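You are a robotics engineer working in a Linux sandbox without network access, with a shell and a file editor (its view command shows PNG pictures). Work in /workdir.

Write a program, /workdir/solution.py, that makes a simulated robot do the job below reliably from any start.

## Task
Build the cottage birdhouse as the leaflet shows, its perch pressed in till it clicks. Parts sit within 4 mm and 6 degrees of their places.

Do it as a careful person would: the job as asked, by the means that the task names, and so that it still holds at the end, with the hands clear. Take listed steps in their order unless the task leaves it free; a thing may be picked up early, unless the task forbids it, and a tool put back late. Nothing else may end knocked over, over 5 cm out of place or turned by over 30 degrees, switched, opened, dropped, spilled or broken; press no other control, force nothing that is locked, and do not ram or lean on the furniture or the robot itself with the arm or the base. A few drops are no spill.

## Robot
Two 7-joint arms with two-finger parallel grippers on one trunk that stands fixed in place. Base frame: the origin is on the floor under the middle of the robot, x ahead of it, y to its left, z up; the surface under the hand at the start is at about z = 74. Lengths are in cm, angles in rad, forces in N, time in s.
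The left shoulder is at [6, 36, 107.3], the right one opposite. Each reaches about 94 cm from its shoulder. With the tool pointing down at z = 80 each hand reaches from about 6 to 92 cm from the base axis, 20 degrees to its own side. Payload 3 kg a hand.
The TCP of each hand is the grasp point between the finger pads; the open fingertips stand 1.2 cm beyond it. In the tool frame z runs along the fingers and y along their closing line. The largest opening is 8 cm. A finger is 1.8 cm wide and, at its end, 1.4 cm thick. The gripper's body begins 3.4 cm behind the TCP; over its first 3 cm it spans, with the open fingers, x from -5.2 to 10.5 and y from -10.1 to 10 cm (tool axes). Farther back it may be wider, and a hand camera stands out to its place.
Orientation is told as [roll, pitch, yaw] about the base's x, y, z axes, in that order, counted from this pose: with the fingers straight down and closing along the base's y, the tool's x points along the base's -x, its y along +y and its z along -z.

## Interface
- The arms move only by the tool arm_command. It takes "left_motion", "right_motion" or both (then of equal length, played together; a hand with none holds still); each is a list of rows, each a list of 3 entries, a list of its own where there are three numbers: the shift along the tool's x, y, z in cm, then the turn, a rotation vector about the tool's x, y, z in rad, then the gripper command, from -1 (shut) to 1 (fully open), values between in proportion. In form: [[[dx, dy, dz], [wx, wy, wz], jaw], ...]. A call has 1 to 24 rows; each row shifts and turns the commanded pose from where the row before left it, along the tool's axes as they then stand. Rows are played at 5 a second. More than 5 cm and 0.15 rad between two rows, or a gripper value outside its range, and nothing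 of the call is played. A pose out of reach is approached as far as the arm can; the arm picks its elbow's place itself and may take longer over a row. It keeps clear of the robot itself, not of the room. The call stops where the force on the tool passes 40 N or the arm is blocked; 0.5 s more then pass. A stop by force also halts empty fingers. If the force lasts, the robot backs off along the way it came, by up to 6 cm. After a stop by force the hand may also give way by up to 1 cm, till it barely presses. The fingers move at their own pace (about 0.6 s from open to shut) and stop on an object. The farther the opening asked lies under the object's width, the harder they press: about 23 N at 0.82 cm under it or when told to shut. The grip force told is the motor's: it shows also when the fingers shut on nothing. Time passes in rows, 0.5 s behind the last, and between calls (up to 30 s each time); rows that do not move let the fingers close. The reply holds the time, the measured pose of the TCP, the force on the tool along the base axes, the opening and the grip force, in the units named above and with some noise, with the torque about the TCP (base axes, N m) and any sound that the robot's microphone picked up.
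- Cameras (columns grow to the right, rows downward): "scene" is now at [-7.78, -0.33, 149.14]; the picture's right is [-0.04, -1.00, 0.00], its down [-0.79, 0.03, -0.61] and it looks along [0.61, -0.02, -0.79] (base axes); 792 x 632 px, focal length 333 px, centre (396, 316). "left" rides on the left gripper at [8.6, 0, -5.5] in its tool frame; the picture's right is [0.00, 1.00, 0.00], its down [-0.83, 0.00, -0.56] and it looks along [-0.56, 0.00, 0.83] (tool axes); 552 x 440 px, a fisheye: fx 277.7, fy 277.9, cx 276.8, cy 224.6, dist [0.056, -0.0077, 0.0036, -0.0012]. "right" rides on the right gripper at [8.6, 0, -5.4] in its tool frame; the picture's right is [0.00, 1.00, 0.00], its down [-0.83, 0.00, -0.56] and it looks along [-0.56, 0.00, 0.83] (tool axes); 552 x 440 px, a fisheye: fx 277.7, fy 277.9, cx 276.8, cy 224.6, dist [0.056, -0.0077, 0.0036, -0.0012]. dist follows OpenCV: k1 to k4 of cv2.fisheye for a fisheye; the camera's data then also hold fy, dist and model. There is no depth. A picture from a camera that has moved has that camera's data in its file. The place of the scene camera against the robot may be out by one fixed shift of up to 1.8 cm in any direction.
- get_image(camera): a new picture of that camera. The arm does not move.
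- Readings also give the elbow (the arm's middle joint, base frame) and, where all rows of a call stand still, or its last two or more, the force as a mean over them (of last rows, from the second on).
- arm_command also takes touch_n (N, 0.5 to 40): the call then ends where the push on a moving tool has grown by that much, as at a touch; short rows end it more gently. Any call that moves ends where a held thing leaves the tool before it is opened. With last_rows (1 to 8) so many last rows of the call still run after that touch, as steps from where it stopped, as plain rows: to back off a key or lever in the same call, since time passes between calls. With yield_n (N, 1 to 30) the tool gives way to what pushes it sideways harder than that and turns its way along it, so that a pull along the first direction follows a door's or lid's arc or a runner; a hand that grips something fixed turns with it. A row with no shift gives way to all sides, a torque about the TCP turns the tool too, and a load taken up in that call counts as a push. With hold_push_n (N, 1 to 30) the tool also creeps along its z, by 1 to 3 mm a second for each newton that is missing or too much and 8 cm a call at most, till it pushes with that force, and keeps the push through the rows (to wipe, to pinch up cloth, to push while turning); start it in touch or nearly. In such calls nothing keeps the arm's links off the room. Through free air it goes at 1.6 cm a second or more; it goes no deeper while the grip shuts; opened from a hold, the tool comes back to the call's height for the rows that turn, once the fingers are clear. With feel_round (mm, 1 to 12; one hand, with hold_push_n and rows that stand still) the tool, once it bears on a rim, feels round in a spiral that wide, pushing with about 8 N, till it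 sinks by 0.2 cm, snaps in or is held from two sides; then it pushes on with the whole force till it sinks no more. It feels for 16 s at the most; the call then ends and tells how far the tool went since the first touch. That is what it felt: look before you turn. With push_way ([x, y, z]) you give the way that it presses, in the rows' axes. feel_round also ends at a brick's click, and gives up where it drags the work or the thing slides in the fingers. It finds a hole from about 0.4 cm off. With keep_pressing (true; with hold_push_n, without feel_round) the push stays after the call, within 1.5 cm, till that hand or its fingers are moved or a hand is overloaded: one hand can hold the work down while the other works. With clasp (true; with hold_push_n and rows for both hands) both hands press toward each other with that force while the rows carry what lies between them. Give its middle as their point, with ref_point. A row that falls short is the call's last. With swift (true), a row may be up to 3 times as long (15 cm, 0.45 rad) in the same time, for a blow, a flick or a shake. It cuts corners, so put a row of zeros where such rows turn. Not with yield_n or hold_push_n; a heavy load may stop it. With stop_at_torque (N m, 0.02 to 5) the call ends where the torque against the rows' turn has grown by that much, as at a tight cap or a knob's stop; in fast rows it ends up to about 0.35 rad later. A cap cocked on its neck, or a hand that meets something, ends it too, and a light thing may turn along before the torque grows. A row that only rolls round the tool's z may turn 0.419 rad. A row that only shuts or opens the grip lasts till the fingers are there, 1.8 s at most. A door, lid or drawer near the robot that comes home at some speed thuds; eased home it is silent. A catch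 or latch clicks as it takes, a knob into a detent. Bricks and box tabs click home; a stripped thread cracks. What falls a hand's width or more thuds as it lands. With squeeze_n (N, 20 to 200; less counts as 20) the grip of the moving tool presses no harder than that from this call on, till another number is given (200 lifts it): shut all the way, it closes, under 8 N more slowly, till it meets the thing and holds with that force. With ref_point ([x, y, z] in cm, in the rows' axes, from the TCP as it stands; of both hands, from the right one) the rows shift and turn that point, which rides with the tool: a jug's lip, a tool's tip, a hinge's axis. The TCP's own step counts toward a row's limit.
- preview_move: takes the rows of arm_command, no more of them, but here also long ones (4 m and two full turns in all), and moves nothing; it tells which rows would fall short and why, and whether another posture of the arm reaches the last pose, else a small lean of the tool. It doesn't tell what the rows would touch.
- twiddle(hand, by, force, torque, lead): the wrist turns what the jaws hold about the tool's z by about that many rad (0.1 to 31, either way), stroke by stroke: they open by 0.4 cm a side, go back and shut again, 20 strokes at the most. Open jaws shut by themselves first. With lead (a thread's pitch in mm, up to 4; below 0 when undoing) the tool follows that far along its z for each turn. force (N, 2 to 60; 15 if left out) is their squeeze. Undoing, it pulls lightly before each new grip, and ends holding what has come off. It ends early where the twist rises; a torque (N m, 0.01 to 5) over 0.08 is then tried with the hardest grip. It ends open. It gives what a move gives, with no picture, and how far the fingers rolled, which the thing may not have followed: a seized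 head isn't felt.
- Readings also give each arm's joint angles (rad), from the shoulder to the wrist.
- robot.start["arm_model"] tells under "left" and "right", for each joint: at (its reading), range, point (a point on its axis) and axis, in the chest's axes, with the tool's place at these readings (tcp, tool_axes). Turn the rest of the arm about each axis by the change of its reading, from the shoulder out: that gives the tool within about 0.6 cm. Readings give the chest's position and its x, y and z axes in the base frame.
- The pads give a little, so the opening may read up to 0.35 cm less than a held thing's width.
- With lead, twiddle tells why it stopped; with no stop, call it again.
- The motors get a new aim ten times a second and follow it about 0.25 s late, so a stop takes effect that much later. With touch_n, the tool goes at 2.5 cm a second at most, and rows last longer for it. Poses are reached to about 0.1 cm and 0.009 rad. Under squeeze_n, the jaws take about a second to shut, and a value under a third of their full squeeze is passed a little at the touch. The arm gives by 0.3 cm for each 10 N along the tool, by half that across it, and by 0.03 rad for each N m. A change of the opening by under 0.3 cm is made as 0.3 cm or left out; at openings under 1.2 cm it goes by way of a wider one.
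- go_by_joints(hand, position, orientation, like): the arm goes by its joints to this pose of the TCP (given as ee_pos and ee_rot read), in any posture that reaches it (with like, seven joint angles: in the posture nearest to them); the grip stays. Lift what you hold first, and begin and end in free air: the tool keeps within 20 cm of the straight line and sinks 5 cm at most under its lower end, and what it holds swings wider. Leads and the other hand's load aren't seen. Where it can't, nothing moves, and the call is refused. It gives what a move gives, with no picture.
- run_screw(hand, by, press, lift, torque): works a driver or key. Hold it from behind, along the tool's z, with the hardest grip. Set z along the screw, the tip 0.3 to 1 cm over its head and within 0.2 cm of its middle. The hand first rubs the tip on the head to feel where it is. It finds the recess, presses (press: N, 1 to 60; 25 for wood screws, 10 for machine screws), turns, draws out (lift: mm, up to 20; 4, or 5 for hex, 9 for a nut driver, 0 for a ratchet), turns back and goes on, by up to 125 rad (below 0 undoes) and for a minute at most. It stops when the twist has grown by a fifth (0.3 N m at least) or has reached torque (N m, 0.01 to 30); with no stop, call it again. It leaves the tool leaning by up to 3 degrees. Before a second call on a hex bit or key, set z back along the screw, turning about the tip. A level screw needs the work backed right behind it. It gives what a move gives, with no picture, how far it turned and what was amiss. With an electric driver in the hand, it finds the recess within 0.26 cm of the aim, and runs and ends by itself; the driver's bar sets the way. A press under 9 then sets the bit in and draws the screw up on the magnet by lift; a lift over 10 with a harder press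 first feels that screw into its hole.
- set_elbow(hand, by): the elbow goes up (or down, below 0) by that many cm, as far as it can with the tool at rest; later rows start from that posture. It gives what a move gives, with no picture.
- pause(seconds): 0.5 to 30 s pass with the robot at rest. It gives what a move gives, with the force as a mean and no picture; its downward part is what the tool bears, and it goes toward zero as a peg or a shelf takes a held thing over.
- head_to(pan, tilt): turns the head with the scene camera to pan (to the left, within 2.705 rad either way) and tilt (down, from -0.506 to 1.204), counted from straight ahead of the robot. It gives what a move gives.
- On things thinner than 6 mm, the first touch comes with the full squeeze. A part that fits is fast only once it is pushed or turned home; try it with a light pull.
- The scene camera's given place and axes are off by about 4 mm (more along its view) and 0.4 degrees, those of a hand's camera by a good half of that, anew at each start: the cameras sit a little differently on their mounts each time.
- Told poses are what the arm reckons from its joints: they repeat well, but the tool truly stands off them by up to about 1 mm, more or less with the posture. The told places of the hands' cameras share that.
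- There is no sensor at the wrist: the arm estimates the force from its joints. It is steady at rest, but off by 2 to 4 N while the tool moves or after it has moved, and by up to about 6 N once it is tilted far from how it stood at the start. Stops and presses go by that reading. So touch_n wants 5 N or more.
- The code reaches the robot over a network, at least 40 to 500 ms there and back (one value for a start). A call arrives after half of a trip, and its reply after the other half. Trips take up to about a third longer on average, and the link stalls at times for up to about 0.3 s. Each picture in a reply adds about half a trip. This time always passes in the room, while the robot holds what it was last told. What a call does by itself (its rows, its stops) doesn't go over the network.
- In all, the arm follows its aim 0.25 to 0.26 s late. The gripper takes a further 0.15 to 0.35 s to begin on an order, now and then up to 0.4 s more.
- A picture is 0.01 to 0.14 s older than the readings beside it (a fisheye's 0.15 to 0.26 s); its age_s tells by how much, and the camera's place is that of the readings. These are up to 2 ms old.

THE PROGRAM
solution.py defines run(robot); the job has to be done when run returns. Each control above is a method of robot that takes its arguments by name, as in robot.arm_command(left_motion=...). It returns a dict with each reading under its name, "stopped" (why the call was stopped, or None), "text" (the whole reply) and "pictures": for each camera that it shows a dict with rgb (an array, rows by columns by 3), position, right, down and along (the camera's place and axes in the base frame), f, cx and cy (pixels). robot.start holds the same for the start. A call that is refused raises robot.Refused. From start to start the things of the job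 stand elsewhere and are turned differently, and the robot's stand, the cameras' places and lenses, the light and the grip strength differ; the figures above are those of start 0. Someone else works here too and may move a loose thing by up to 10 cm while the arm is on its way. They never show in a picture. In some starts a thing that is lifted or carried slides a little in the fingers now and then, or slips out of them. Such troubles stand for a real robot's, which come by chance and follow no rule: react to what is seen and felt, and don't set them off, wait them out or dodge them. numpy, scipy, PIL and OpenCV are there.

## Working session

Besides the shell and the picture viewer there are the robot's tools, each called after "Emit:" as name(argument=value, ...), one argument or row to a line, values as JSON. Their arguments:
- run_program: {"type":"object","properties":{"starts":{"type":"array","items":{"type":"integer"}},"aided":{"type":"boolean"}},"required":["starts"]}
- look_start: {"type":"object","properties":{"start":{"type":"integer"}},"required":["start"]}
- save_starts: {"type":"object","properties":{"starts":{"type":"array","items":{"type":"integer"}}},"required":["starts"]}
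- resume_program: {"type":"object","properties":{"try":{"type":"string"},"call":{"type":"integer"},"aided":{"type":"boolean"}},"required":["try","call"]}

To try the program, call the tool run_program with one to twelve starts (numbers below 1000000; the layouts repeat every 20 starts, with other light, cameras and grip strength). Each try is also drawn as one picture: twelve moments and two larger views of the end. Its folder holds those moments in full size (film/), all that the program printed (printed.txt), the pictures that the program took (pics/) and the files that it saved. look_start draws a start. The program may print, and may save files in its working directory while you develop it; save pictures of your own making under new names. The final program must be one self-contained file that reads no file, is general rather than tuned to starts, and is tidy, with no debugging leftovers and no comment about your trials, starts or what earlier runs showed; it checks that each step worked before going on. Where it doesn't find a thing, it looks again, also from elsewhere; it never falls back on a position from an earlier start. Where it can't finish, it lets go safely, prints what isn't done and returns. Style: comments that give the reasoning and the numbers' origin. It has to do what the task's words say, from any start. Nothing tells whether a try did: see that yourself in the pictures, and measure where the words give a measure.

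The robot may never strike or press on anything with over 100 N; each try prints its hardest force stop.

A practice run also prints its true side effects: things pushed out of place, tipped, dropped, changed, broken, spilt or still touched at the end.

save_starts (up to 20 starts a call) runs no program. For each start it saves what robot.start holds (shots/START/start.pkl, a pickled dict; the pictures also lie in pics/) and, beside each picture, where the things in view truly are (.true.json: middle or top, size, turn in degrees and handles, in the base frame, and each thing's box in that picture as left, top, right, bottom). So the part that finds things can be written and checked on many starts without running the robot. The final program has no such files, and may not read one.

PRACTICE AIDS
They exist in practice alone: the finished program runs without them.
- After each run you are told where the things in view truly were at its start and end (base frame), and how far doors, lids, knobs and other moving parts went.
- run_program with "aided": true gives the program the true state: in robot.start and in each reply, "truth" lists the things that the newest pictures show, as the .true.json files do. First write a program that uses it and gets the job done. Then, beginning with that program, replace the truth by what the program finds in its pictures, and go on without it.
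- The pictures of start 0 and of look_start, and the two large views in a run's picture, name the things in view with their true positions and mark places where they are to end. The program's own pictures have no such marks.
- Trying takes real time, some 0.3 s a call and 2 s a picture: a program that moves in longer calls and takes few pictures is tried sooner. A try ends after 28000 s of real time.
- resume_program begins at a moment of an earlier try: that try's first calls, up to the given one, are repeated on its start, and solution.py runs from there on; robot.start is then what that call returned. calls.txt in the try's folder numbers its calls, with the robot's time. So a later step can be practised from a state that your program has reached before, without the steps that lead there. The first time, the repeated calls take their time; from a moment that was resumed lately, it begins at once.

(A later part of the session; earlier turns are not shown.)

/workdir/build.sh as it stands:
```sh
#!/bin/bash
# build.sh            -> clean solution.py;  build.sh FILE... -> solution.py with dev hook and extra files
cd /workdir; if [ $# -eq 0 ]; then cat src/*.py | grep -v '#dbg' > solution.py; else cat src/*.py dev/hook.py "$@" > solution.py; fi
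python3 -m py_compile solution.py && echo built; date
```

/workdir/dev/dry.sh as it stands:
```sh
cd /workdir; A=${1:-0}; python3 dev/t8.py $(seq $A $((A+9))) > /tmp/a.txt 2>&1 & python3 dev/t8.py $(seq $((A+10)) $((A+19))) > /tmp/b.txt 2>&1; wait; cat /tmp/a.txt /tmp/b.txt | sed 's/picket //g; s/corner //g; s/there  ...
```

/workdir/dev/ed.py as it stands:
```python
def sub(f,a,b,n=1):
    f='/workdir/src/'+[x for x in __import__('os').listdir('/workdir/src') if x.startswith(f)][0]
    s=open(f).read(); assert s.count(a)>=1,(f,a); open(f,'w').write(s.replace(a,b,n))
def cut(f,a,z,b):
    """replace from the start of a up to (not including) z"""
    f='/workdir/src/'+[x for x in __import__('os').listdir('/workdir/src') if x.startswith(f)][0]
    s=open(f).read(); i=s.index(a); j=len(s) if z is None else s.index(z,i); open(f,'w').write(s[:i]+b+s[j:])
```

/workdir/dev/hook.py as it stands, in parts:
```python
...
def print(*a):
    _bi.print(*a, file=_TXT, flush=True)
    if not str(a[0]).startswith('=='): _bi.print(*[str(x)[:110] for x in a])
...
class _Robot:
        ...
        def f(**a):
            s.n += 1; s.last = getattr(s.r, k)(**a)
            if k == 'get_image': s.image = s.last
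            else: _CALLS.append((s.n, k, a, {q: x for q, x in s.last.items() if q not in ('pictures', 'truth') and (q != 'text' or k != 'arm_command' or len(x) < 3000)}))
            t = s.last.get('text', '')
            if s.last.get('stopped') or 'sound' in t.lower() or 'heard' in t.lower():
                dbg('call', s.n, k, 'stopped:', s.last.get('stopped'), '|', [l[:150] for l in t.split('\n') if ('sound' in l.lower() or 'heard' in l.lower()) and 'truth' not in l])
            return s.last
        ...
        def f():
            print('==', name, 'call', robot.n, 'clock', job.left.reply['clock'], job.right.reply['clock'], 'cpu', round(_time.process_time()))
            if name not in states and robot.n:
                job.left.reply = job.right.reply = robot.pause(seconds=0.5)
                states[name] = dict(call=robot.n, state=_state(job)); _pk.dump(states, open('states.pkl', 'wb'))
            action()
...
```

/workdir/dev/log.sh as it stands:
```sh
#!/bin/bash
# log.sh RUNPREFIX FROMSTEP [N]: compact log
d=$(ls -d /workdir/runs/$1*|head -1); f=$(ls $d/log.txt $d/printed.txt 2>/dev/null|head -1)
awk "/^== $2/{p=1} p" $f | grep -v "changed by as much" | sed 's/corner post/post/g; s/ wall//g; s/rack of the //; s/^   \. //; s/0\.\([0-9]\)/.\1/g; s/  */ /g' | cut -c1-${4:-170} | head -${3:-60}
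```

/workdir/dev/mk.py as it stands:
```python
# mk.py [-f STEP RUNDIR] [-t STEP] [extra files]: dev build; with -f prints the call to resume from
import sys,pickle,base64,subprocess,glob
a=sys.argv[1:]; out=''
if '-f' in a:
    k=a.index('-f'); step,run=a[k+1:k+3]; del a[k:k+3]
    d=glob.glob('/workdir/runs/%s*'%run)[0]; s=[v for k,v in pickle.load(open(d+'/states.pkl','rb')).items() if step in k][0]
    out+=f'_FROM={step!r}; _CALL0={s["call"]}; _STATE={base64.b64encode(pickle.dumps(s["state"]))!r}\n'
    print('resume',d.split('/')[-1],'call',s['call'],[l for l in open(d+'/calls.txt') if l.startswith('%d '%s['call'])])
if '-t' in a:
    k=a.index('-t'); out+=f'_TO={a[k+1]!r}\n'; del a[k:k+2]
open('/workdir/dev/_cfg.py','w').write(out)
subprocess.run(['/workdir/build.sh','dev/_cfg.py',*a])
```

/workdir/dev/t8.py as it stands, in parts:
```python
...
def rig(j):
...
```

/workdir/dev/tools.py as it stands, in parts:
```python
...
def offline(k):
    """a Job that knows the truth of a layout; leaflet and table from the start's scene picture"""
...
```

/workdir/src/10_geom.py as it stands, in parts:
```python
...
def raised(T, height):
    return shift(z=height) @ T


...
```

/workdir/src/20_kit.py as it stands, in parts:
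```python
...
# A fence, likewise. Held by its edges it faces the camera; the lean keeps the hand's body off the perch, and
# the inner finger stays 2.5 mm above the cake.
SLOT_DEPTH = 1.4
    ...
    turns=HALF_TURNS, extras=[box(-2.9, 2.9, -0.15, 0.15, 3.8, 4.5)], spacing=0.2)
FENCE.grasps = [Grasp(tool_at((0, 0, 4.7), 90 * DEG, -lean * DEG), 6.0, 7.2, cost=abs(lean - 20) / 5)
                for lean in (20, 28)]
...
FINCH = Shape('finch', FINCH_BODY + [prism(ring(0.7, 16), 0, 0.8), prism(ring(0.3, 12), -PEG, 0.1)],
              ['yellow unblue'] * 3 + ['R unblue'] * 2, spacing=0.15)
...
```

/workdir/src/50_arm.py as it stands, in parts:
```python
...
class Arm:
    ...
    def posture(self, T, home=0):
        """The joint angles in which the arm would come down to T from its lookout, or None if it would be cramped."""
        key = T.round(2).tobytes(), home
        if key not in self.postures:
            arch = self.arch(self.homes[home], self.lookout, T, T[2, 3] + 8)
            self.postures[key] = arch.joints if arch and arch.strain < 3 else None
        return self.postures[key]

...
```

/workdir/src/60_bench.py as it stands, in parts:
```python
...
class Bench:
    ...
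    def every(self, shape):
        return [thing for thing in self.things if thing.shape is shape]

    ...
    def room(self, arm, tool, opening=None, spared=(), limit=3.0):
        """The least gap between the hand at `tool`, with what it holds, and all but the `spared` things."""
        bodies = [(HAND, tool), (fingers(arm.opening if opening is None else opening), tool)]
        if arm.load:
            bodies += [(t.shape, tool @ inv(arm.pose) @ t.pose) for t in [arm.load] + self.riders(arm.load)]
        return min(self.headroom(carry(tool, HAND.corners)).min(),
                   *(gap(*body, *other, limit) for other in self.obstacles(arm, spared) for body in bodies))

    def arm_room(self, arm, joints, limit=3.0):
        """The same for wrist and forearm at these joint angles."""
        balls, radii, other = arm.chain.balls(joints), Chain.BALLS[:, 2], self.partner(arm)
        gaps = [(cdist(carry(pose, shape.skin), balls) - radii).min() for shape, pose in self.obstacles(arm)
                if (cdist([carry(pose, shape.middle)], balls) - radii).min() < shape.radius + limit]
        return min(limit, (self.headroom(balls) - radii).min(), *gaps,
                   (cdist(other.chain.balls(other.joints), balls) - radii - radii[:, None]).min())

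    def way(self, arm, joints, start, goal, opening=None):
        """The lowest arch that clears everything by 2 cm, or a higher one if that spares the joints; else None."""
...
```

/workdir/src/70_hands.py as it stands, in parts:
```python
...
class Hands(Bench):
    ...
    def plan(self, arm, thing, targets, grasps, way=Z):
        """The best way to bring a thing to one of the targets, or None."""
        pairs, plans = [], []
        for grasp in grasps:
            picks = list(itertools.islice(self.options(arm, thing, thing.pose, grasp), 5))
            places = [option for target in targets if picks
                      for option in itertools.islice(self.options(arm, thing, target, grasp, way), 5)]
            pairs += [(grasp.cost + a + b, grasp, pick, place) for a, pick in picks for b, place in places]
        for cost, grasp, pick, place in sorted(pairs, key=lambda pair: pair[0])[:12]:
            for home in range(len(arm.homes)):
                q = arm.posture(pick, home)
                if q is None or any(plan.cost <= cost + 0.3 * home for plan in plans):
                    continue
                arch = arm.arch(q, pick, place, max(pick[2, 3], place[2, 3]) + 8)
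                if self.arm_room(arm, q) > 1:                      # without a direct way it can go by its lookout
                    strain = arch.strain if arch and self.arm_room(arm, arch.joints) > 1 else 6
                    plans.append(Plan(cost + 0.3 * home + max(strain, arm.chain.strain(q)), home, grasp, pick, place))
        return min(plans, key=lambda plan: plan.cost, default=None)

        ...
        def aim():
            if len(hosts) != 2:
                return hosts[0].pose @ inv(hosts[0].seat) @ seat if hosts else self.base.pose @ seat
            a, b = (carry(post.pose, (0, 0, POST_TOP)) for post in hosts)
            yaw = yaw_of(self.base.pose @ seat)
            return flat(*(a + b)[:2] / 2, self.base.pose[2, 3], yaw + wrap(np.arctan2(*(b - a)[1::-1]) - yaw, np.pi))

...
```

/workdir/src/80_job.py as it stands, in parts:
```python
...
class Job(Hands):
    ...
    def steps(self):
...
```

```bash
cd /workdir && sed -i 's/tool_at((0, 0, 4.7), 90/tool_at((0, 0, 4.8), 90/; s/the inner finger stays 2.5 mm above/the inner finger stays 3 mm above/' src/20_kit.py && time timeout 550 bash dev/dry.sh
```

```text
0: [55. -1.] -90 ['finch'] 4s [window 1: right] detour 
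1: [51. -3.] -90 [] 10s [perch: left] 
2: [53. -3.] -90 [] 4s [window 1: right] [perch: left] [fence 1: left] 
3: [55. -7.] -90 ['finch'] 5s [finch: left] 
4: [53. -1.] -90 ['perch'] 3s detour 
5: [53. -1.] -90 [] 7s 
6: [53. -1.] -90 ['perch'] 5s 
7: [55. -1.] -90 ['finch', 'perch'] 4s [finch: left] 
8: [53. -1.] -90 ['finch'] 5s [perch: left] 
9: [57. -3.] -90 [] 5s 
10: [53. -1.] -90 [] 4s 
11: [53. -5.] -90 [] 4s 
12: [53.  3.] -90 ['finch'] 11s 
13: [53. -3.] -90 ['finch', 'perch'] 5s finch: no clear way for the right hand;finch: no clear way for the right hand;finch: no clear way for tFAIL finch None
14: [53. -5.] -90 ['perch'] 9s 
15: [53. -1.] -90 ['finch', 'perch'] 5s detour [finch: left] 
16: [53. -1.] -90 [] 10s detour 
17: [ 53. -13.] -90 ['perch'] 10s 
18: [53. -1.] -90 ['perch'] 4s detour [finch: left] 
19: [53. -1.] -90 [] 4s [perch: left] 
real	2m57.100s
user	5m1.942s
sys	0m0.236s
```

```bash
cd /workdir && cat > /tmp/d.py <<'EOF'
exec(open('/workdir/dev/t8.py').read().split("if __name__")[0])
import traceback
j=offline(13); j.least=9; rig(j)
for name,act in j.steps()[1:]:
    try: act()
    except Trouble as e:
        traceback.print_exc(limit=-4); break
a=j.right; f=j.every(FINCH)[0]
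print(a.aim, a.joints, f.pose, f.goal, f.holder, j.g.cost, j.g.home, j.g.pick, j.g.place, j.g.grasp.width)
EOF
python3 /tmp/d.py
```

```text
site [53. -3.] -90 ['finch', 'perch'] 4s [[ -0.896  -0.259  -0.362  47.   ]
 [ -0.24    0.966  -0.097 -46.   ]
 [  0.375   0.     -0.927 110.   ]
 [  0.      0.      0.      1.   ]] [-1.31  -0.391  1.028  2.164  0.109  1.509 -0.657] [[-1.    -0.     0.    41.561]
 [ 0.    -0.     1.    13.571]
 [ 0.     1.     0.    74.889]
 [ 0.     0.     0.     1.   ]] [[-1.    -0.     0.    41.561]
 [ 0.    -0.     1.    13.571]
 [ 0.     1.     0.    74.889]
 [ 0.     0.     0.     1.   ]] None 4.600867278325028 1 [[-0.    -1.    -0.    41.911]
 [-0.707  0.    -0.707 16.221]
 [ 0.707  0.    -0.707 75.589]
 [ 0.     0.     0.     1.   ]] [[ 0.612 -0.5   -0.612 56.281]
 [-0.354 -0.866  0.354 -3.047]
 [-0.707 -0.    -0.707 97.7  ]
 [ 0.     0.     0.     1.   ]] 4.75Traceback (most recent call last):
  File "/workdir/src/80_job.py", line 193, in take
    self.fetch(arm, thing, targets, grasps, way)
    ~~~~~~~~~~^^^^^^^^^^^^^^^^^^^^^^^^^^^^^^^^^^
  File "/workdir/src/70_hands.py", line 105, in fetch
    self.seize(arm, thing, targets, grasps, way)
    ~~~~~~~~~~^^^^^^^^^^^^^^^^^^^^^^^^^^^^^^^^^^
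  File "/workdir/src/70_hands.py", line 83, in seize
    self.travel(arm, shift(*(7 * between_pads(Z, pick))) @ pick, grasp.opening)
    ~~~~~~~~~~~^^^^^^^^^^^^^^^^^^^^^^^^^^^^^^^^^^^^^^^^^^^^^^^^^^^^^^^^^^^^^^^^
  File "/workdir/src/60_bench.py", line 305, in travel
    raise Trouble(f'there is no clear way for the {arm.side} hand')
Trouble: there is no clear way for the right hand
```

```bash
cd /workdir && cat >> /tmp/d.py <<'EOF'
goal=raised(j.g.pick,7)
for h in range(5):
  for height in (90,96,102,110):
    arch=a.arch(a.homes[h],a.lookout,goal,height)
    if arch: print(h,height,round(arch.strain,1),round(min(j.room(a,T,6.4) for T,q in arch.crossing),1),round(min(j.arm_room(a,q) for T,q in arch.crossing),1))
    else: print(h,height,None)
q=a.posture(j.g.pick,1); print(q,j.arm_room(a,q), j.left.joints-j.left.homes[0], j.left.aim[:3,3])
EOF
python3 /tmp/d.py 2>&1 | tail -22
```

```text
 [ 0.     0.     0.     1.   ]] 4.75
0 90 0 0.2 3.0
0 96 0 0.1 3.0
0 102 1.5 -0.3 3.0
0 110 2.3 0.2 3.0
1 90 0 0.2 3.0
1 96 0 0.1 3.0
1 102 1.0 -0.3 3.0
1 110 1.8 0.2 3.0
2 90 0 0.2 3.0
2 96 0 0.1 3.0
2 102 1.0 -0.3 3.0
2 110 1.7 0.2 3.0
3 90 0 0.2 3.0
3 96 0 0.1 3.0
3 102 1.1 -0.3 3.0
3 110 1.8 0.2 3.0
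4 90 None
4 96 None
4 102 None
4 110 None
[-1.717 -1.347  2.465  0.923  0.259  1.694 -0.649] 3.0 [-0.184 -0.     0.173  0.001  0.025 -0.005 -0.025] [ 47.  46. 110.]
```

```bash
cd /workdir && cat > /tmp/e.py <<'EOF'
exec(open('/workdir/dev/ed.py').read())
sub('70',"""                if self.arm_room(arm, q) > 1:                      # without a direct way it can go by its lookout
                    strain = arch.strain if arch and self.arm_room(arm, arch.joints) > 1 else 6
""","""                if self.arm_room(arm, q) > 1 and self.way(arm, arm.homes[home], arm.lookout, raised(pick, 7), grasp.opening):
                    # Without a direct way to the place, it can go by its lookout.
                    strain = arch.strain if arch and self.arm_room(arm, arch.joints) > 1 else 6
""")
EOF
python3 /tmp/e.py; time timeout 550 bash dev/dry.sh
```

```text
0: [55. -1.] -90 ['finch'] 4s [window 1: right] [fence 1: left] 
1: [51. -3.] -90 [] 10s [perch: left] 
2: [53. -3.] -90 [] 3s [window 1: right] [perch: left] [fence 1: left] 
3: [55. -7.] -90 ['finch'] 4s [finch: left] 
4: [53. -1.] -90 ['perch'] 3s 
5: [53. -1.] -90 [] 7s 
6: [53. -1.] -90 ['perch'] 4s 
7: [55. -1.] -90 ['finch', 'perch'] 4s [finch: left] 
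8: [53. -1.] -90 ['finch'] 5s [perch: left] 
9: [57. -3.] -90 [] 5s 
10: [53. -1.] -90 [] 4s 
11: [53. -5.] -90 [] 3s 
12: [53.  3.] -90 ['finch'] 11s 
13: [53. -3.] -90 ['finch', 'perch'] 4s [finch: left] 
14: [53. -5.] -90 ['perch'] 10s 
15: [53. -1.] -90 ['finch', 'perch'] 4s jump [finch: left] 
16: [53. -1.] -90 [] 13s detour 
17: [ 53. -13.] -90 ['perch'] 10s 
18: [53. -1.] -90 ['perch'] 4s [finch: left] 
19: [53. -1.] -90 [] 4s [perch: left] 
real	4m5.160s
user	7m3.936s
sys	0m0.210s
```

```bash
cd /workdir && python3 dev/mk.py
```

```text
built
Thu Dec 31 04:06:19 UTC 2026
```

Emit:
run_program(
  starts=[109,110,112,117,122,107],
  aided=true,
)

```text
start 109: the program ran to its end; ended at 1222 s after 640 calls; force stops 0; side effects: none; picture: runs/028_start109/film.png
truly, at the start (base frame, cm): birdhouse base middle [66.2, -7.6, 75.1], turned -83.0 degrees; nest plug middle [55.1, -48.3, 75.5], turned 112.0 degrees; seed cake middle [43.4, -46.6, 75.5], turned 138.0 degrees; corner post middle [53.8, 39.3, 80.8], turned -107.0 degrees; corner post middle [59.4, 37.7, 80.8], turned -107.0 degrees; corner post middle [64.9, 36.0, 80.8], turned -107.0 degrees; corner post middle [70.5, 34.3, 80.8], turned -107.0 degrees; window wall middle [52.8, 16.3, 80.3], turned -83.0 degrees; window wall middle [58.8, 17.0, 80.3], turned -83.0 degrees; entrance wall middle [64.3, 17.7, 82.9], turned -83.0 degrees; gable wall middle [70.4, 18.4, 82.9], turned -83.0 degrees; picket fence middle [54.4, -28.7, 77.4], turned -119.0 degrees; picket fence middle [58.9, -31.3, 77.4], turned -119.0 degrees; birdhouse roof middle [77.9, -31.8, 79.0], turned -109.0 degrees; carved finch middle [79.1, -47.7, 74.9], turned -31.0 degrees; perch middle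 [41.9, -9.3, 74.6], turned -111.0 degrees
truly, at the end (base frame, cm): birdhouse base middle [57.0, -1.0, 75.1], turned -90.0 degrees; nest plug middle [59.5, -1.0, 76.3], turned -176.0 degrees; seed cake middle [49.3, -1.0, 76.3], turned -147.0 degrees; corner post middle [54.5, 4.5, 80.8], turned 180.0 degrees; corner post middle [54.4, -6.5, 80.8], turned 180.0 degrees; corner post middle [64.6, 4.5, 80.8], turned 179.0 degrees; corner post middle [64.5, -6.6, 80.8], turned -179.0 degrees; window wall middle [59.5, -6.5, 81.7], turned 179.0 degrees; window wall middle [59.6, 4.5, 81.7], turned 179.0 degrees; entrance wall middle [54.0, -0.9, 84.3], turned -90.0 degrees; gable wall middle [64.5, -1.0, 84.3], turned -91.0 degrees; picket fence middle [48.6, -6.9, 77.6], turned 90.0 degrees; picket fence middle [48.7, 5.1, 77.6], turned 90.0 degrees; birdhouse roof middle [59.5, -1.0, 90.0], turned -90.0 degrees; carved finch middle [59.5, -0.6, 96.4], turned -90.0 degrees; perch middle [51.7, -0.9, 82.2], turned -90.0 degrees
entrance wall: the entrance wall will not line up
The birdhouse is built.

start 110: the program ran to its end; ended at 1197 s after 589 calls; force stops 0; side effects: none; picture: runs/028_start110/film.png
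truly, at the start (base frame, cm): birdhouse base middle [66.0, -1.8, 75.1], turned -103.0 degrees; nest plug middle [60.8, -52.3, 75.5], turned 88.0 degrees; seed cake middle [43.2, -47.4, 75.5], turned -7.0 degrees; corner post middle [39.2, 33.1, 80.8], turned -72.0 degrees; corner post middle [44.7, 34.8, 80.8], turned -72.0 degrees; corner post middle [50.3, 36.6, 80.8], turned -72.0 degrees; corner post middle [55.8, 38.3, 80.8], turned -72.0 degrees; window wall middle [44.1, 20.1, 80.3], turned -88.0 degrees; window wall middle [50.1, 20.4, 80.3], turned -88.0 degrees; entrance wall middle [55.7, 20.6, 82.9], turned -88.0 degrees; gable wall middle [61.8, 20.9, 82.9], turned -88.0 degrees; picket fence middle [40.2, -31.1, 77.4], turned -88.0 degrees; picket fence middle [45.4, -30.9, 77.4], turned -88.0 degrees; birdhouse roof middle [62.7, -29.1, 79.0], turned 117.0 degrees; carved finch middle [46.1, -43.9, 75.8], turned -77.0 degrees; perch middle [40.0, -16.7, 74.6], turned -84.0 degrees
truly, at the end (base frame, cm): birdhouse base middle [53.3, -1.1, 75.1], turned -90.0 degrees; nest plug middle [55.7, -1.1, 76.3], turned 161.0 degrees; seed cake middle [45.5, -1.1, 76.3], turned 5.0 degrees; corner post middle [50.7, 4.4, 80.8], turned -90.0 degrees; corner post middle [50.7, -6.5, 80.8], turned 179.0 degrees; corner post middle [60.7, 4.4, 80.8], turned 178.0 degrees; corner post middle [60.8, -6.6, 80.8], turned -179.0 degrees; window wall middle [55.7, -6.6, 81.7], turned 180.0 degrees; window wall middle [55.7, 4.5, 81.7], turned -180.0 degrees; entrance wall middle [50.3, -1.0, 84.3], turned -90.0 degrees; gable wall middle [60.7, -1.0, 84.3], turned -90.0 degrees; picket fence middle [44.9, -7.1, 77.6], turned 90.0 degrees; picket fence middle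 [44.9, 4.9, 77.6], turned -90.0 degrees; birdhouse roof middle [55.9, -1.0, 90.0], turned 90.0 degrees; carved finch middle [55.8, -0.6, 96.4], turned -89.0 degrees; perch middle [48.0, -1.0, 82.2], turned -90.0 degrees
The birdhouse is built.

start 112: the program ran to its end; ended at 1512 s after 642 calls; force stops 0; side effects: none; picture: runs/028_start112/film.png
truly, at the start (base frame, cm): birdhouse base middle [58.9, 6.2, 75.1], turned 107.0 degrees; nest plug middle [64.3, -36.6, 75.5], turned 147.0 degrees; seed cake middle [40.3, -36.7, 75.5], turned 92.0 degrees; corner post middle [49.4, 48.0, 80.8], turned -101.0 degrees; corner post middle [55.1, 46.9, 80.8], turned -101.0 degrees; corner post middle [60.8, 45.8, 80.8], turned -101.0 degrees; corner post middle [66.5, 44.8, 80.8], turned -101.0 degrees; window wall middle [49.4, 29.3, 80.3], turned -83.0 degrees; window wall middle [55.4, 30.0, 80.3], turned -83.0 degrees; entrance wall middle [60.9, 30.6, 82.9], turned -83.0 degrees; gable wall middle [67.0, 31.3, 82.9], turned -83.0 degrees; picket fence middle [49.5, -28.0, 77.4], turned -78.0 degrees; picket fence middle [54.6, -26.9, 77.4], turned -78.0 degrees; birdhouse roof middle [80.4, -22.2, 79.0], turned -158.0 degrees; carved finch middle [56.3, -12.3, 74.9], turned -118.0 degrees; perch middle [47.5, -12.4, 74.6], turned -101.0 degrees
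truly, at the end (base frame, cm): birdhouse base middle [53.1, -1.0, 75.1], turned -90.0 degrees; nest plug middle [55.6, -1.0, 76.3], turned -177.0 degrees; seed cake middle [45.4, -1.1, 76.3], turned 161.0 degrees; corner post middle [50.5, 4.5, 80.8], turned -180.0 degrees; corner post middle [50.5, -6.5, 80.8], turned -179.0 degrees; corner post middle [60.6, 4.5, 80.8], turned 179.0 degrees; corner post middle [60.6, -6.5, 80.8], turned -89.0 degrees; window wall middle [55.6, -6.5, 81.7], turned 180.0 degrees; window wall middle [55.6, 4.5, 81.7], turned 180.0 degrees; entrance wall middle [50.0, -1.0, 84.3], turned -90.0 degrees; gable wall middle [60.5, -1.0, 84.3], turned -90.0 degrees; picket fence middle [44.7, -7.0, 77.6], turned -90.0 degrees; picket fence middle [44.7, 4.9, 77.6], turned -90.0 degrees; birdhouse roof middle [55.5, -1.0, 90.0], turned 90.0 degrees; carved finch middle [55.5, -0.6, 96.4], turned -90.0 degrees; perch middle [47.8, -1.0, 82.2], turned -90.0 degrees
The birdhouse is built.

start 117: the program ran to its end; ended at 1230 s after 664 calls; force stops 0; side effects: none; picture: runs/028_start117/film.png
truly, at the start (base frame, cm): birdhouse base middle [64.2, -24.2, 75.1], turned 173.0 degrees; nest plug middle [56.3, -65.5, 75.5], turned -49.0 degrees; seed cake middle [36.4, -53.1, 75.5], turned -92.0 degrees; corner post middle [47.2, 25.4, 80.8], turned -100.0 degrees; corner post middle [52.9, 24.4, 80.8], turned -100.0 degrees; corner post middle [58.6, 23.4, 80.8], turned -100.0 degrees; corner post middle [64.4, 22.4, 80.8], turned -100.0 degrees; window wall middle [40.7, 4.4, 80.3], turned -78.0 degrees; window wall middle [46.5, 5.7, 80.3], turned -78.0 degrees; entrance wall middle [52.0, 6.8,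 82.9], turned -78.0 degrees; gable wall middle [58.0, 8.1, 82.9], turned -78.0 degrees; picket fence middle [41.3, -38.7, 77.4], turned -89.0 degrees; picket fence middle [46.5, -38.5, 77.4], turned -89.0 degrees; birdhouse roof middle [68.1, -49.4, 79.0], turned 57.0 degrees; carved finch middle [34.2, -33.2, 74.9], turned 75.0 degrees; perch middle [47.9, -22.2, 74.6], turned -74.0 degrees
truly, at the end (base frame, cm): birdhouse base middle [53.3, -12.9, 75.1], turned -90.0 degrees; nest plug middle [55.7, -13.0, 76.3], turned 22.0 degrees; seed cake middle [45.5, -12.9, 76.3], turned -135.0 degrees; corner post middle [50.8, -7.5, 80.8], turned -179.0 degrees; corner post middle [50.7, -18.4, 80.8], turned 180.0 degrees; corner post middle [60.8, -7.4, 80.8], turned 178.0 degrees; corner post middle [60.8, -18.4, 80.8], turned -179.0 degrees; window wall middle [55.7, -18.5, 81.7], turned 180.0 degrees; window wall middle [55.7, -7.4, 81.7], turned 180.0 degrees; entrance wall middle [50.3, -12.9, 84.3], turned -90.0 degrees; gable wall middle [60.8, -12.9, 84.3], turned -90.0 degrees; picket fence middle [44.9, -18.9, 77.6], turned 90.0 degrees; picket fence middle [45.0, -7.0, 77.6], turned 90.0 degrees; birdhouse roof middle [55.8, -12.9, 90.0], turned 90.0 degrees; carved finch middle [55.8, -12.6, 96.4], turned -90.0 degrees; perch middle [48.1, -12.9, 82.2], turned -90.0 degrees
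perch: the house can not be backed where it stands
The birdhouse is built.

start 122: the program ran to its end; ended at 1558 s after 774 calls; force stops 0; side effects: none; picture: runs/028_start122/film.png
truly, at the start (base frame, cm): birdhouse base middle [51.2, -5.5, 75.1], turned 86.0 degrees; nest plug middle [44.4, -58.4, 75.5], turned -88.0 degrees; seed cake middle [51.8, -24.3, 75.5], turned 169.0 degrees; corner post middle [47.0, 32.8, 80.8], turned -69.0 degrees; corner post middle [52.4, 34.9, 80.8], turned -69.0 degrees; corner post middle [57.8, 36.9, 80.8], turned -69.0 degrees; corner post middle [63.2, 39.0, 80.8], turned -69.0 degrees; window wall middle [27.2, 18.2, 80.3], turned -98.0 degrees; window wall middle [33.1, 17.3, 80.3], turned -98.0 degrees; entrance wall middle [38.6, 16.5, 82.9], turned -98.0 degrees; gable wall middle [44.7, 15.6, 82.9], turned -98.0 degrees; picket fence middle [30.0, -36.6, 77.4], turned -55.0 degrees; picket fence middle [34.3, -33.6, 77.4], turned -55.0 degrees; birdhouse roof middle [59.3, -37.7, 79.0], turned -171.0 degrees; carved finch middle [36.6, -52.6, 74.9], turned 40.0 degrees; perch middle [28.7, -9.5, 74.6], turned -71.0 degrees
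truly, at the end (base frame, cm): birdhouse base middle [53.0, -3.0, 75.1], turned -90.0 degrees; seed cake middle [45.3, -3.1, 76.3], turned 146.0 degrees; corner post middle [50.5, 2.5, 80.8], turned -90.0 degrees; corner post middle [50.5, -8.5, 80.8], turned -180.0 degrees; corner post middle [60.6, 2.5, 80.8], turned 180.0 degrees; corner post middle [60.6, -8.5, 80.8], turned -179.0 degrees; window wall middle [55.6, -8.5, 81.7], turned 0.0 degrees; entrance wall middle [50.0, -3.0, 84.3], turned -90.0 degrees; gable wall middle [60.5, -3.0, 84.3], turned -90.0 degrees; picket fence middle [44.7, -9.0, 77.6], turned 90.0 degrees; picket fence middle [44.7, 3.0, 77.6], turned 90.0 degrees; birdhouse roof middle [55.4, -3.0, 90.0], turned 90.0 degrees; carved finch middle [55.4, -2.5, 96.4], turned -90.0 degrees; perch middle [47.7, -3.0, 82.2], turned -90.0 degrees; post rack middle [55.1, 35.9, 75.1], turned -69.0 degrees; trim rack middle [34.0, -37.8, 75.0], turned -55.0 degrees
base: the right hand fell 1.2 cm and 0.00 rad short: stopped in row 10 (right hand): the force on the tool cha
picket fence 2: the picket fence has slipped out of the fingers
The birdhouse is built.

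start 107: the program ran to its end; ended at 1301 s after 691 calls; force stops 0; side effects: none; picture: runs/028_start107/film.png
truly, at the start (base frame, cm): birdhouse base middle [66.7, 4.7, 75.1], turned -90.0 degrees; nest plug middle [59.7, -48.5, 75.5], turned 77.0 degrees; seed cake middle [46.0, -42.0, 75.5], turned -78.0 degrees; corner post middle [54.8, 38.7, 80.8], turned -69.0 degrees; corner post middle [60.2, 40.8, 80.8], turned -69.0 degrees; corner post middle [65.6, 43.0, 80.8], turned -69.0 degrees; corner post middle [71.0, 45.1, 80.8], turned -69.0 degrees; window wall middle [61.8, 26.1, 80.3], turned -94.0 degrees; window wall middle [67.7, 25.7, 80.3], turned -94.0 degrees; entrance wall middle [73.3, 25.3, 82.9], turned -94.0 degrees; gable wall middle [79.4, 25.0, 82.9], turned -94.0 degrees; picket fence middle [47.3, -25.4, 77.4], turned -76.0 degrees; picket fence middle [52.4, -24.1, 77.4], turned -76.0 degrees; birdhouse roof middle [69.1, -22.3, 79.0], turned 6.0 degrees; carved finch middle [51.3, -5.9, 74.9], turned -119.0 degrees; perch middle [61.9, -9.2, 74.6], turned -107.0 degrees
truly, at the end (base frame, cm): birdhouse base middle [55.0, -0.9, 75.1], turned -90.0 degrees; seed cake middle [47.4, -1.0, 76.3], turned 1.0 degrees; corner post middle [52.5, 4.5, 80.8], turned 179.0 degrees; corner post middle [52.5, -6.4, 80.8], turned -180.0 degrees; corner post middle [62.6, -6.4, 80.8], turned -179.0 degrees; window wall middle [57.6, -6.5, 81.7], turned 180.0 degrees; entrance wall middle [52.0, -0.9, 84.3], turned -90.0 degrees; picket fence middle [46.7, -7.0, 77.6], turned 90.0 degrees; picket fence middle [46.7, 5.0, 77.6], turned -90.0 degrees; birdhouse roof middle [57.6, -0.9, 90.0], turned -90.0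 degrees; carved finch middle [57.5, -0.5, 96.4], turned -89.0 degrees; perch middle [49.7, -0.9, 82.2], turned -90.0 degrees; post rack middle [62.9, 41.9, 75.1], turned -68.0 degrees; trim rack middle [50.7, -27.9, 75.0], turned -76.0 degrees
roof: the roof has slipped out of the fingers
The birdhouse is built.
```

```bash
cd /workdir && bash dev/log.sh 028_start109 "entrance" 40 200; echo; bash dev/log.sh 028_start122 "base" 30 220
```

```text
== entrance call 359 clock 693.6 627.2 cpu 35
plan entrance left 1.5 0 [64.582 17.742 88.868] -84 -91
fit 55 | rack of thes .59 -.03 .04 -.01 r 0 1 0
fit 55 | rack of thes .76 .14 .01 -.01 r 0 0 0 | entrance .66 -.04 -.01 -.00 r 7 -2 4
locate 55 entrance .66 .95 [1.54] True
width entrance .6 [-1.3 .4 1.1] 42.1
slid [-.14 0. .07] .05 [.89 .76 .79 .77 .79 .73 .68 .38]
fit 56 | base 1.00 .04 -.00 -.02 r 0 0 0
fit 56 | entrance .90 -.00 -.00 .00 r 0 0 0 | base 1.00 -.00 -.00 -.02 r 0 0 0 | post .00 .00 .00 .00 r 0 0 0 | post 1.00 -.01 .01 -.00 r 0 0 11
fit 57 | base 1.00 .00 -.00 -.03 r 0 0 0
fit 57 | entrance .86 -.01 -.00 .01 r 1 0 0 | base 1.00 -.00 .00 -.03 r 0 0 0 | post .96 -.00 -.00 -.00 r 0 0 1 | post 1.00 -.01 .01 -.00 r 0 0 14
line_up [-.077 -.092 .009] [-.001 -.006 -.002]
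left 1.15 [-.9 .1 1.5]
slid [-.11 -.02 -.2 ] -.03 [.75 .57 .81 .82 .73 .73 .67 .59]
fit 58 | base 1.00 .00 -.02 -.02 r 0 0 0
fit 58 | entrance .93 -.00 -.01 .00 r 0 0 2 | base 1.00 -.00 -.00 -.02 r 0 0 0 | post 1.00 -.00 -.01 .00 r 0 0 4 | post 1.00 -.01 .00 -.00 r 0 0 11
line_up [-.016 .739 -.195] [ .041 -.004 -.001]
slid [0. 0. .24] .0 [.93 .79 .78 .77 .8 .74 .68 .58]
fit 59 | base 1.00 .01 .01 -.02 r 0 0 0
fit 59 | entrance .93 -.00 -.00 .00 r 0 0 0 | base 1.00 -.00 -.00 -.03 r 0 0 0 | post .20 -.00 .01 -.00 r 0 0 4 | post 1.00 -.01 .00 -.00 r 0 0 18
line_up [ .067 -.153 .223] [-.008 0. .002]
slid [-.03 0. .02] .02 [.91 .8 .8 .76 .79 .77 .69 .54]
fit 60 | base 1.00 -.01 -.02 -.02 r 0 0 0
fit 60 | entrance .92 -.00 .00 .00 r 0 0 0 | base 1.00 -.00 .00 -.02 r 0 0 0 | post .96 -.00 .01 -.00 r 0 0 7 | post 1.00 -.01 .01 -.00 r 0 0 20
line_up [ .025 -.214 .011] [-.024 -.002 .002]
slid [-.06 -0. .02] -.02 [.93 .8 .79 .8 .83 .77 .66 .56]
fit 61 | base 1.00 .01 .01 -.02 r 0 0 0
fit 61 | entrance .93 -.00 -.01 .00 r 0 0 1 | base 1.00 -.00 -.00 -.02 r 0 0 0 | post 1.00 .00 .00 .00 r 0 0 -2 | post 1.00 -.01 .01 -.00 r 0 0 10
line_up [-.06 .288 .054] [-.007 0. .006]
slid [ .03 -0. -.01] .01 [.9 .78 .8 .77 .8 .77 .62 .52]
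fit 62 | base 1.00 -.01 -.00 -.02 r 0 0 0
fit 62 | entrance .91 -.00 -.00 -.00 r 0 0 0 | base 1.00 -.00 -.00 -.03 r 0 0 0 | post .96 -.00 -.00 -.00 r 0 0 13 | post 1.00 -.01 .01 -.00 r 0 0 19
line_up [ .023 -.198 .036] [-.021 -.001 .003]
entrance: the entrance will not line up
== entrance call 401 clock 763.3 695.9 cpu 38
slid [ .01 .01 -.01] .03 [.89 .78 .79 .81 .76 .69 .61 .47]
fit 63 | base 1.00 .02 .02 -.02 r 0 0 0
fit 63 | entrance .88 -.00 .00 .00 r 0 0 0 | base 1.00 -.00 .00 -.02 r 0 0 0 | post .00 .00 .00 .00 r 0 0 0 | post 1.00 -.00 .01 -.00 r 0 0 14
slid [-.06 0. -.16] .02 [.88 .67 .8 .75 .75 .71 .73 .57]
fit 64 | base 1.00 -.01 -.03 -.02 r 0 0 0

== base call 10 clock 12.5 14.3 cpu 12
site [53. -3.] -90 []
locate 2 base 1.0 .97 [1.97] True
calib right [-.013 .262 -.046 -.001 -.003 .001 -.014 -.336 -.096 -.003 .001 -0. ] [1. 1. 1. 1. 1. 1. 1.]
plan base right 3.9 1 [54.306 -5.63 76.207] -94 90
locate 9 base 1.0 .92 [1.92] True
== base call 52 clock 26.9 113.0 cpu 17
site [53. -3.] -90 []
plan base right 4.1 1 [54.278 -5.699 76.166] 86 -90
locate 10 base .2 .67 [.86] False
seek base [11, 12, 13, 14] 1.0 .96 (array([46.5, -1.7, 75. ]), array([ 0., -0., 1.]), True)
plan base right 3.8 1 [49.52 -1.807 76.182] 87 -90
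locate 15 base 1.0 .92 [1.92] True
width base 6.54 [1.6 1.7 .7] 29.1
locate 16 base .98 .9 [1.88] True
== seed cake call 97 clock 26.9 219.5 cpu 24
plan seed cake right 3.3 1 [ 52.061 -24.175 76.85 ] 83 60
locate 17 seed cake .87 .86 [1.73 1.67] True
width seed cake 2.87 [ .9 2.2 -.8] 28.8
fit 18 | seed cake .80 -.03 .01 -.01 r -1 0 0 | base .96 .00 .00 -.01 r 1 -2 0
fit 19 | seed cake .78 -.03 .01 -.01 r -1 0 0 | base 1.00 .00 .00 .01 r 1 -2 0
line_up [-.006 .004 .006] [-.005 -.002 0. ]
left .04 [1.9 2.2 .1]
rel [.019 .024 .034]
fit 20 | base .99 .03 .01 -.00 r 0 -2 0
fit 20 | base .99 .00 .00 -.00 r 0 0 0 | seed cake .80 .02 .03 .00 r 0 0 0
locate 20 seed cake .8 .82 [1.81] True
== nest plug call 125 clock 221.5 276.3 cpu 25
plan nest plug right 4.0 1 [ 44.515 -58.362 76.85 ] 16 60
locate 21 nest plug .79 .71 [1.49 1.16] True
```

```bash
cd /workdir && bash dev/log.sh 028_start117 "perch" 30 200; echo; bash dev/log.sh 028_start107 "roof" 30 200; echo;  bash dev/log.sh 028_start122 "picket fence 2" 24 200
```

```text
== perch call 429 clock 786.0 726.9 cpu 48
plan perch right 4.8 0 [ 39.938 -66.023 75.602] 0 180
locate 65 perch .84 .14 [.97 .91 .8 ] True
width perch 1.2 [0. 1.4 3.1] 31.2
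fit 66 | base 1.00 .02 .01 .01 r 1 0 -2
fit 66 | perch .76 .01 -.00 .01 r 0 0 0 | base 1.00 .00 .01 .02 r 0 0 0 | entrance .91 .02 -.03 .01 r 0 0 -2
perch: the house can not be backed where it stands
== perch call 449 clock 795.3 827.9 cpu 49
fit 67 | base 1.00 .00 .00 .00 r 1 0 0
fit 67 | perch .71 -.00 .00 .01 r 0 0 0 | base 1.00 .00 .01 .01 r 0 0 0 | entrance .88 .02 -.03 -.00 r 0 0 4
fit 68 | base 1.00 -.04 -.02 .01 r 2 -1 0
fit 68 | perch .76 -.00 .01 -.00 r -1 0 0 | base 1.00 .01 .02 .01 r 0 0 0 | entrance .65 .02 -.04 -.00 r 0 1 3
line_up [ .105 -.059 .038] [-.005 0. .006]
perch [.003 .168 .068] [-1.5 1.6 -1.1]
press [ 47.14 -13.01 83.27] [-6.3 1.6 .7] [2.0, 1.0, 1.7] 1.2
press [ 47.18 -12.98 83.29] [-8.8 .3 0. ] [3.2, 1.0, 1.5] 1.2
press [ 47.23 -12.97 83.29] [-12.8 -.7 1.9] [4.5, .9, 1.4] 1.2
press [ 47.3 -12.94 83.3 ] [-14.6 -.4 2.2] [5.7, .5, 1.3] 1.2
press [ 47.4 -12.95 83.29] [-17.3 1.1 2.4] [7.6, .6, -.7] 1.2
press [ 47.57 -12.92 83.29] [-17.4 .6 .6] [11.6, -2.0, -2.1] 1.2
call 474 arm_command stopped: None | ['heard: snap']
press [ 47.66 -12.92 83.35] [-18.8 -.9 5.1] [1.1, -1.6, -1.3] 1.2
fit 70 | base .99 .27 .04 -.01 r 1 0 0
fit 70 | base 1.00 -.00 .01 -.00 r 0 0 0 | window .15 -.01 -.00 -.00 r 0 0 1 | window .20 .01 .00 -.00 r 0 0 0 | gable .00 .00 .00 .00 r 0 0 0 | post .00 .00 .00 .00 r 0 0 0 | post .00 .00 .00 .00 r 0
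locate 70 perch .87 .05 [1.04] True
== picket fence 1 call 484 clock 883.0 884.2 cpu 51
plan picket fence right 9.3 2 [ 41.531 -38.866 79.4 ] -179 0
fit 71 | fences .71 -.15 .22 -.06 r 1 -1 2
fit 71 | fences .25 -.17 .22 -.04 r 1 0 -2
fit 71 | fences .99 .04 -.01 -.04 r 0 0 -4 | picket fence .85 -.01 -.03 -.00 r 17 0 0 | picket fence .87 -.01 -.04 -.00 r 9 1 -1

== roof call 580 clock 1023.0 1076.4 cpu 54
plan roof right 1.2 0 [ 69.089 -22.752 83.4 ] 96 0
locate 84 roof .78 .97 [1.75] True
width roof 1.8 [ 1. 1.1 -.4] 37.8
call 595 arm_command stopped: stopped in row 6 (right hand): the held thing left the tool; the commanded pose is now the measured one | ['heard: thud']
roof: the roof has slipped out of the fingers
seek roof [85, 86, 87, 88] .93 .95 (array([ 68.9, -23.6, 79.1]), array([0., 0., 1.]), True)
== roof call 613 clock 1079.0 1138.6 cpu 58
plan roof right 1.2 0 [ 68.854 -23.554 83.459] 101 0
locate 89 roof .75 .96 [1.71] True
width roof 1.8 [ .6 .5 -.8] 38.0
fit 90 | roof .77 .08 -.02 .05 r -2 -3 0 | base 1.00 -.00 .00 -.00 r 0 0 0
fit 91 | roof .77 .07 -.02 .05 r -2 -2 0 | base 1.00 .00 -.00 -.00 r 0 0 0
line_up [-.004 -.029 .054] [-.004 0. 0. ]
left -.13 [-.6 -.4 2.9]
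rel [-.035 .041 -.104]
fit 92 | base 1.00 -.02 .00 .02 r -3 2 1
fit 92 | base 1.00 -.00 .01 -.03 r 0 0 0 | roof .93 .02 .01 -.02 r 1 -4 0 | window .00 .00 .00 .00 r 0 0 0 | window .00 .00 .00 .00 r 0 0 0 | entrance .00 .00 .00 .00 r 0 0 0 | gable .00 .00 .00 .00 r
locate 92 roof .93 .93 [1.93] True
== finch call 640 clock 1079.0 1193.5 cpu 61
plan finch left 3.9 0 [47.805 16.187 75.585] 90 -150
locate 93 finch .87 .96 [1.82 1.08 1.1 1.31] True
width finch 4.71 [ 0. -4.2 -2.8] 37.9
slid [-.2 0. -.03] .0 [ .74 .29 .59 .61 .19 .14 -.03 -.07]
fit 94 | base .00 .08 .08 -.05 r -1 0 2
fit 94 | finch .73 -.00 .00 .00 r 0 0 0 | base .00 -.01 -.00 -.03 r 0 0 0 | roof .86 .00 -.00 -.03 r 0 0 0
fit 95 | base .00 .01 -.02 -.05 r 0 0 1
fit 95 | finch .75 -.01 .01 .00 r 0 0 0 | base .00 -.01 -.00 -.03 r 0 0 0 | roof .80 .00 -.00 -.03 r 0 0 0
line_up [ .084 .1 -.123] [.005 .005 .007]
left -.01 [-.5 -3.4 -1.8]

== picket fence 2 call 566 clock 1144.9 1052.2 cpu 52
plan picket fence right 11.7 1 [ 34.336 -33.635 79.265] -146 0
fit 90 | fences 1.00 .08 .09 -.05 r 1 0 4
fit 90 | fences .37 .02 .07 -.00 r 0 0 9
fit 90 | fences 1.00 -.05 -.02 -.06 r 0 0 0 | picket fence .88 .02 -.02 -.01 r 42 0 0
locate 90 picket fence .88 .77 [1.74 .64] True
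width picket fence 5.95 [1. 1.2 .2] 28.9
call 584 arm_command stopped: stopped in row 12 (right hand): the held thing left the tool; the commanded pose is now the measured one | ['heard: thud']
picket fence 2: the picket fence has slipped out of the fingers
seek picket fence [91, 92, 93, 94] .95 .94 (array([ 36.6, -17.9, 76.8]), array([ 0., -0., 1.]), True)
== picket fence 2 call 602 clock 1158.5 1224.9 cpu 58
plan picket fence right 9.2 1 [ 36.639 -17.856 78.751] -78 0
locate 95 picket fence .83 .96 [1.79] True
width picket fence 5.95 [1.2 2.2 .2] 28.9
slid [-.12 .02 .16] -.01 [.71 .58 .58 .46 .59 .34 .33 .2 ]
fit 96 | picket fence .73 .00 .00 .00 r 1 0 0 | base .98 -.00 -.00 -.03 r 0 0 0
fit 97 | picket fence .70 -.01 .00 -.01 r 1 0 -2 | base .94 -.00 -.00 -.01 r 0 0 0
line_up [-.014 -0. -.015] [-.001 .001 -.007]
left 1.29 [.7 3. .7]
fit 98 | picket fence .70 -.00 .00 -.01 r 2 0 -1 | base .91 .01 .00 -.01 r 0 0 0
line_up [.016 .018 .045] [ 0. 0. -.003]
left 1.35 [.2 2.8 .3]
fit 99 | picket fence .67 -.00 .00 -.01 r 2 0 0 | base .94 -.00 -.00 -.01 r 0 0 0
line_up [-.104 .01 .053] [-.001 0. -.002]
```

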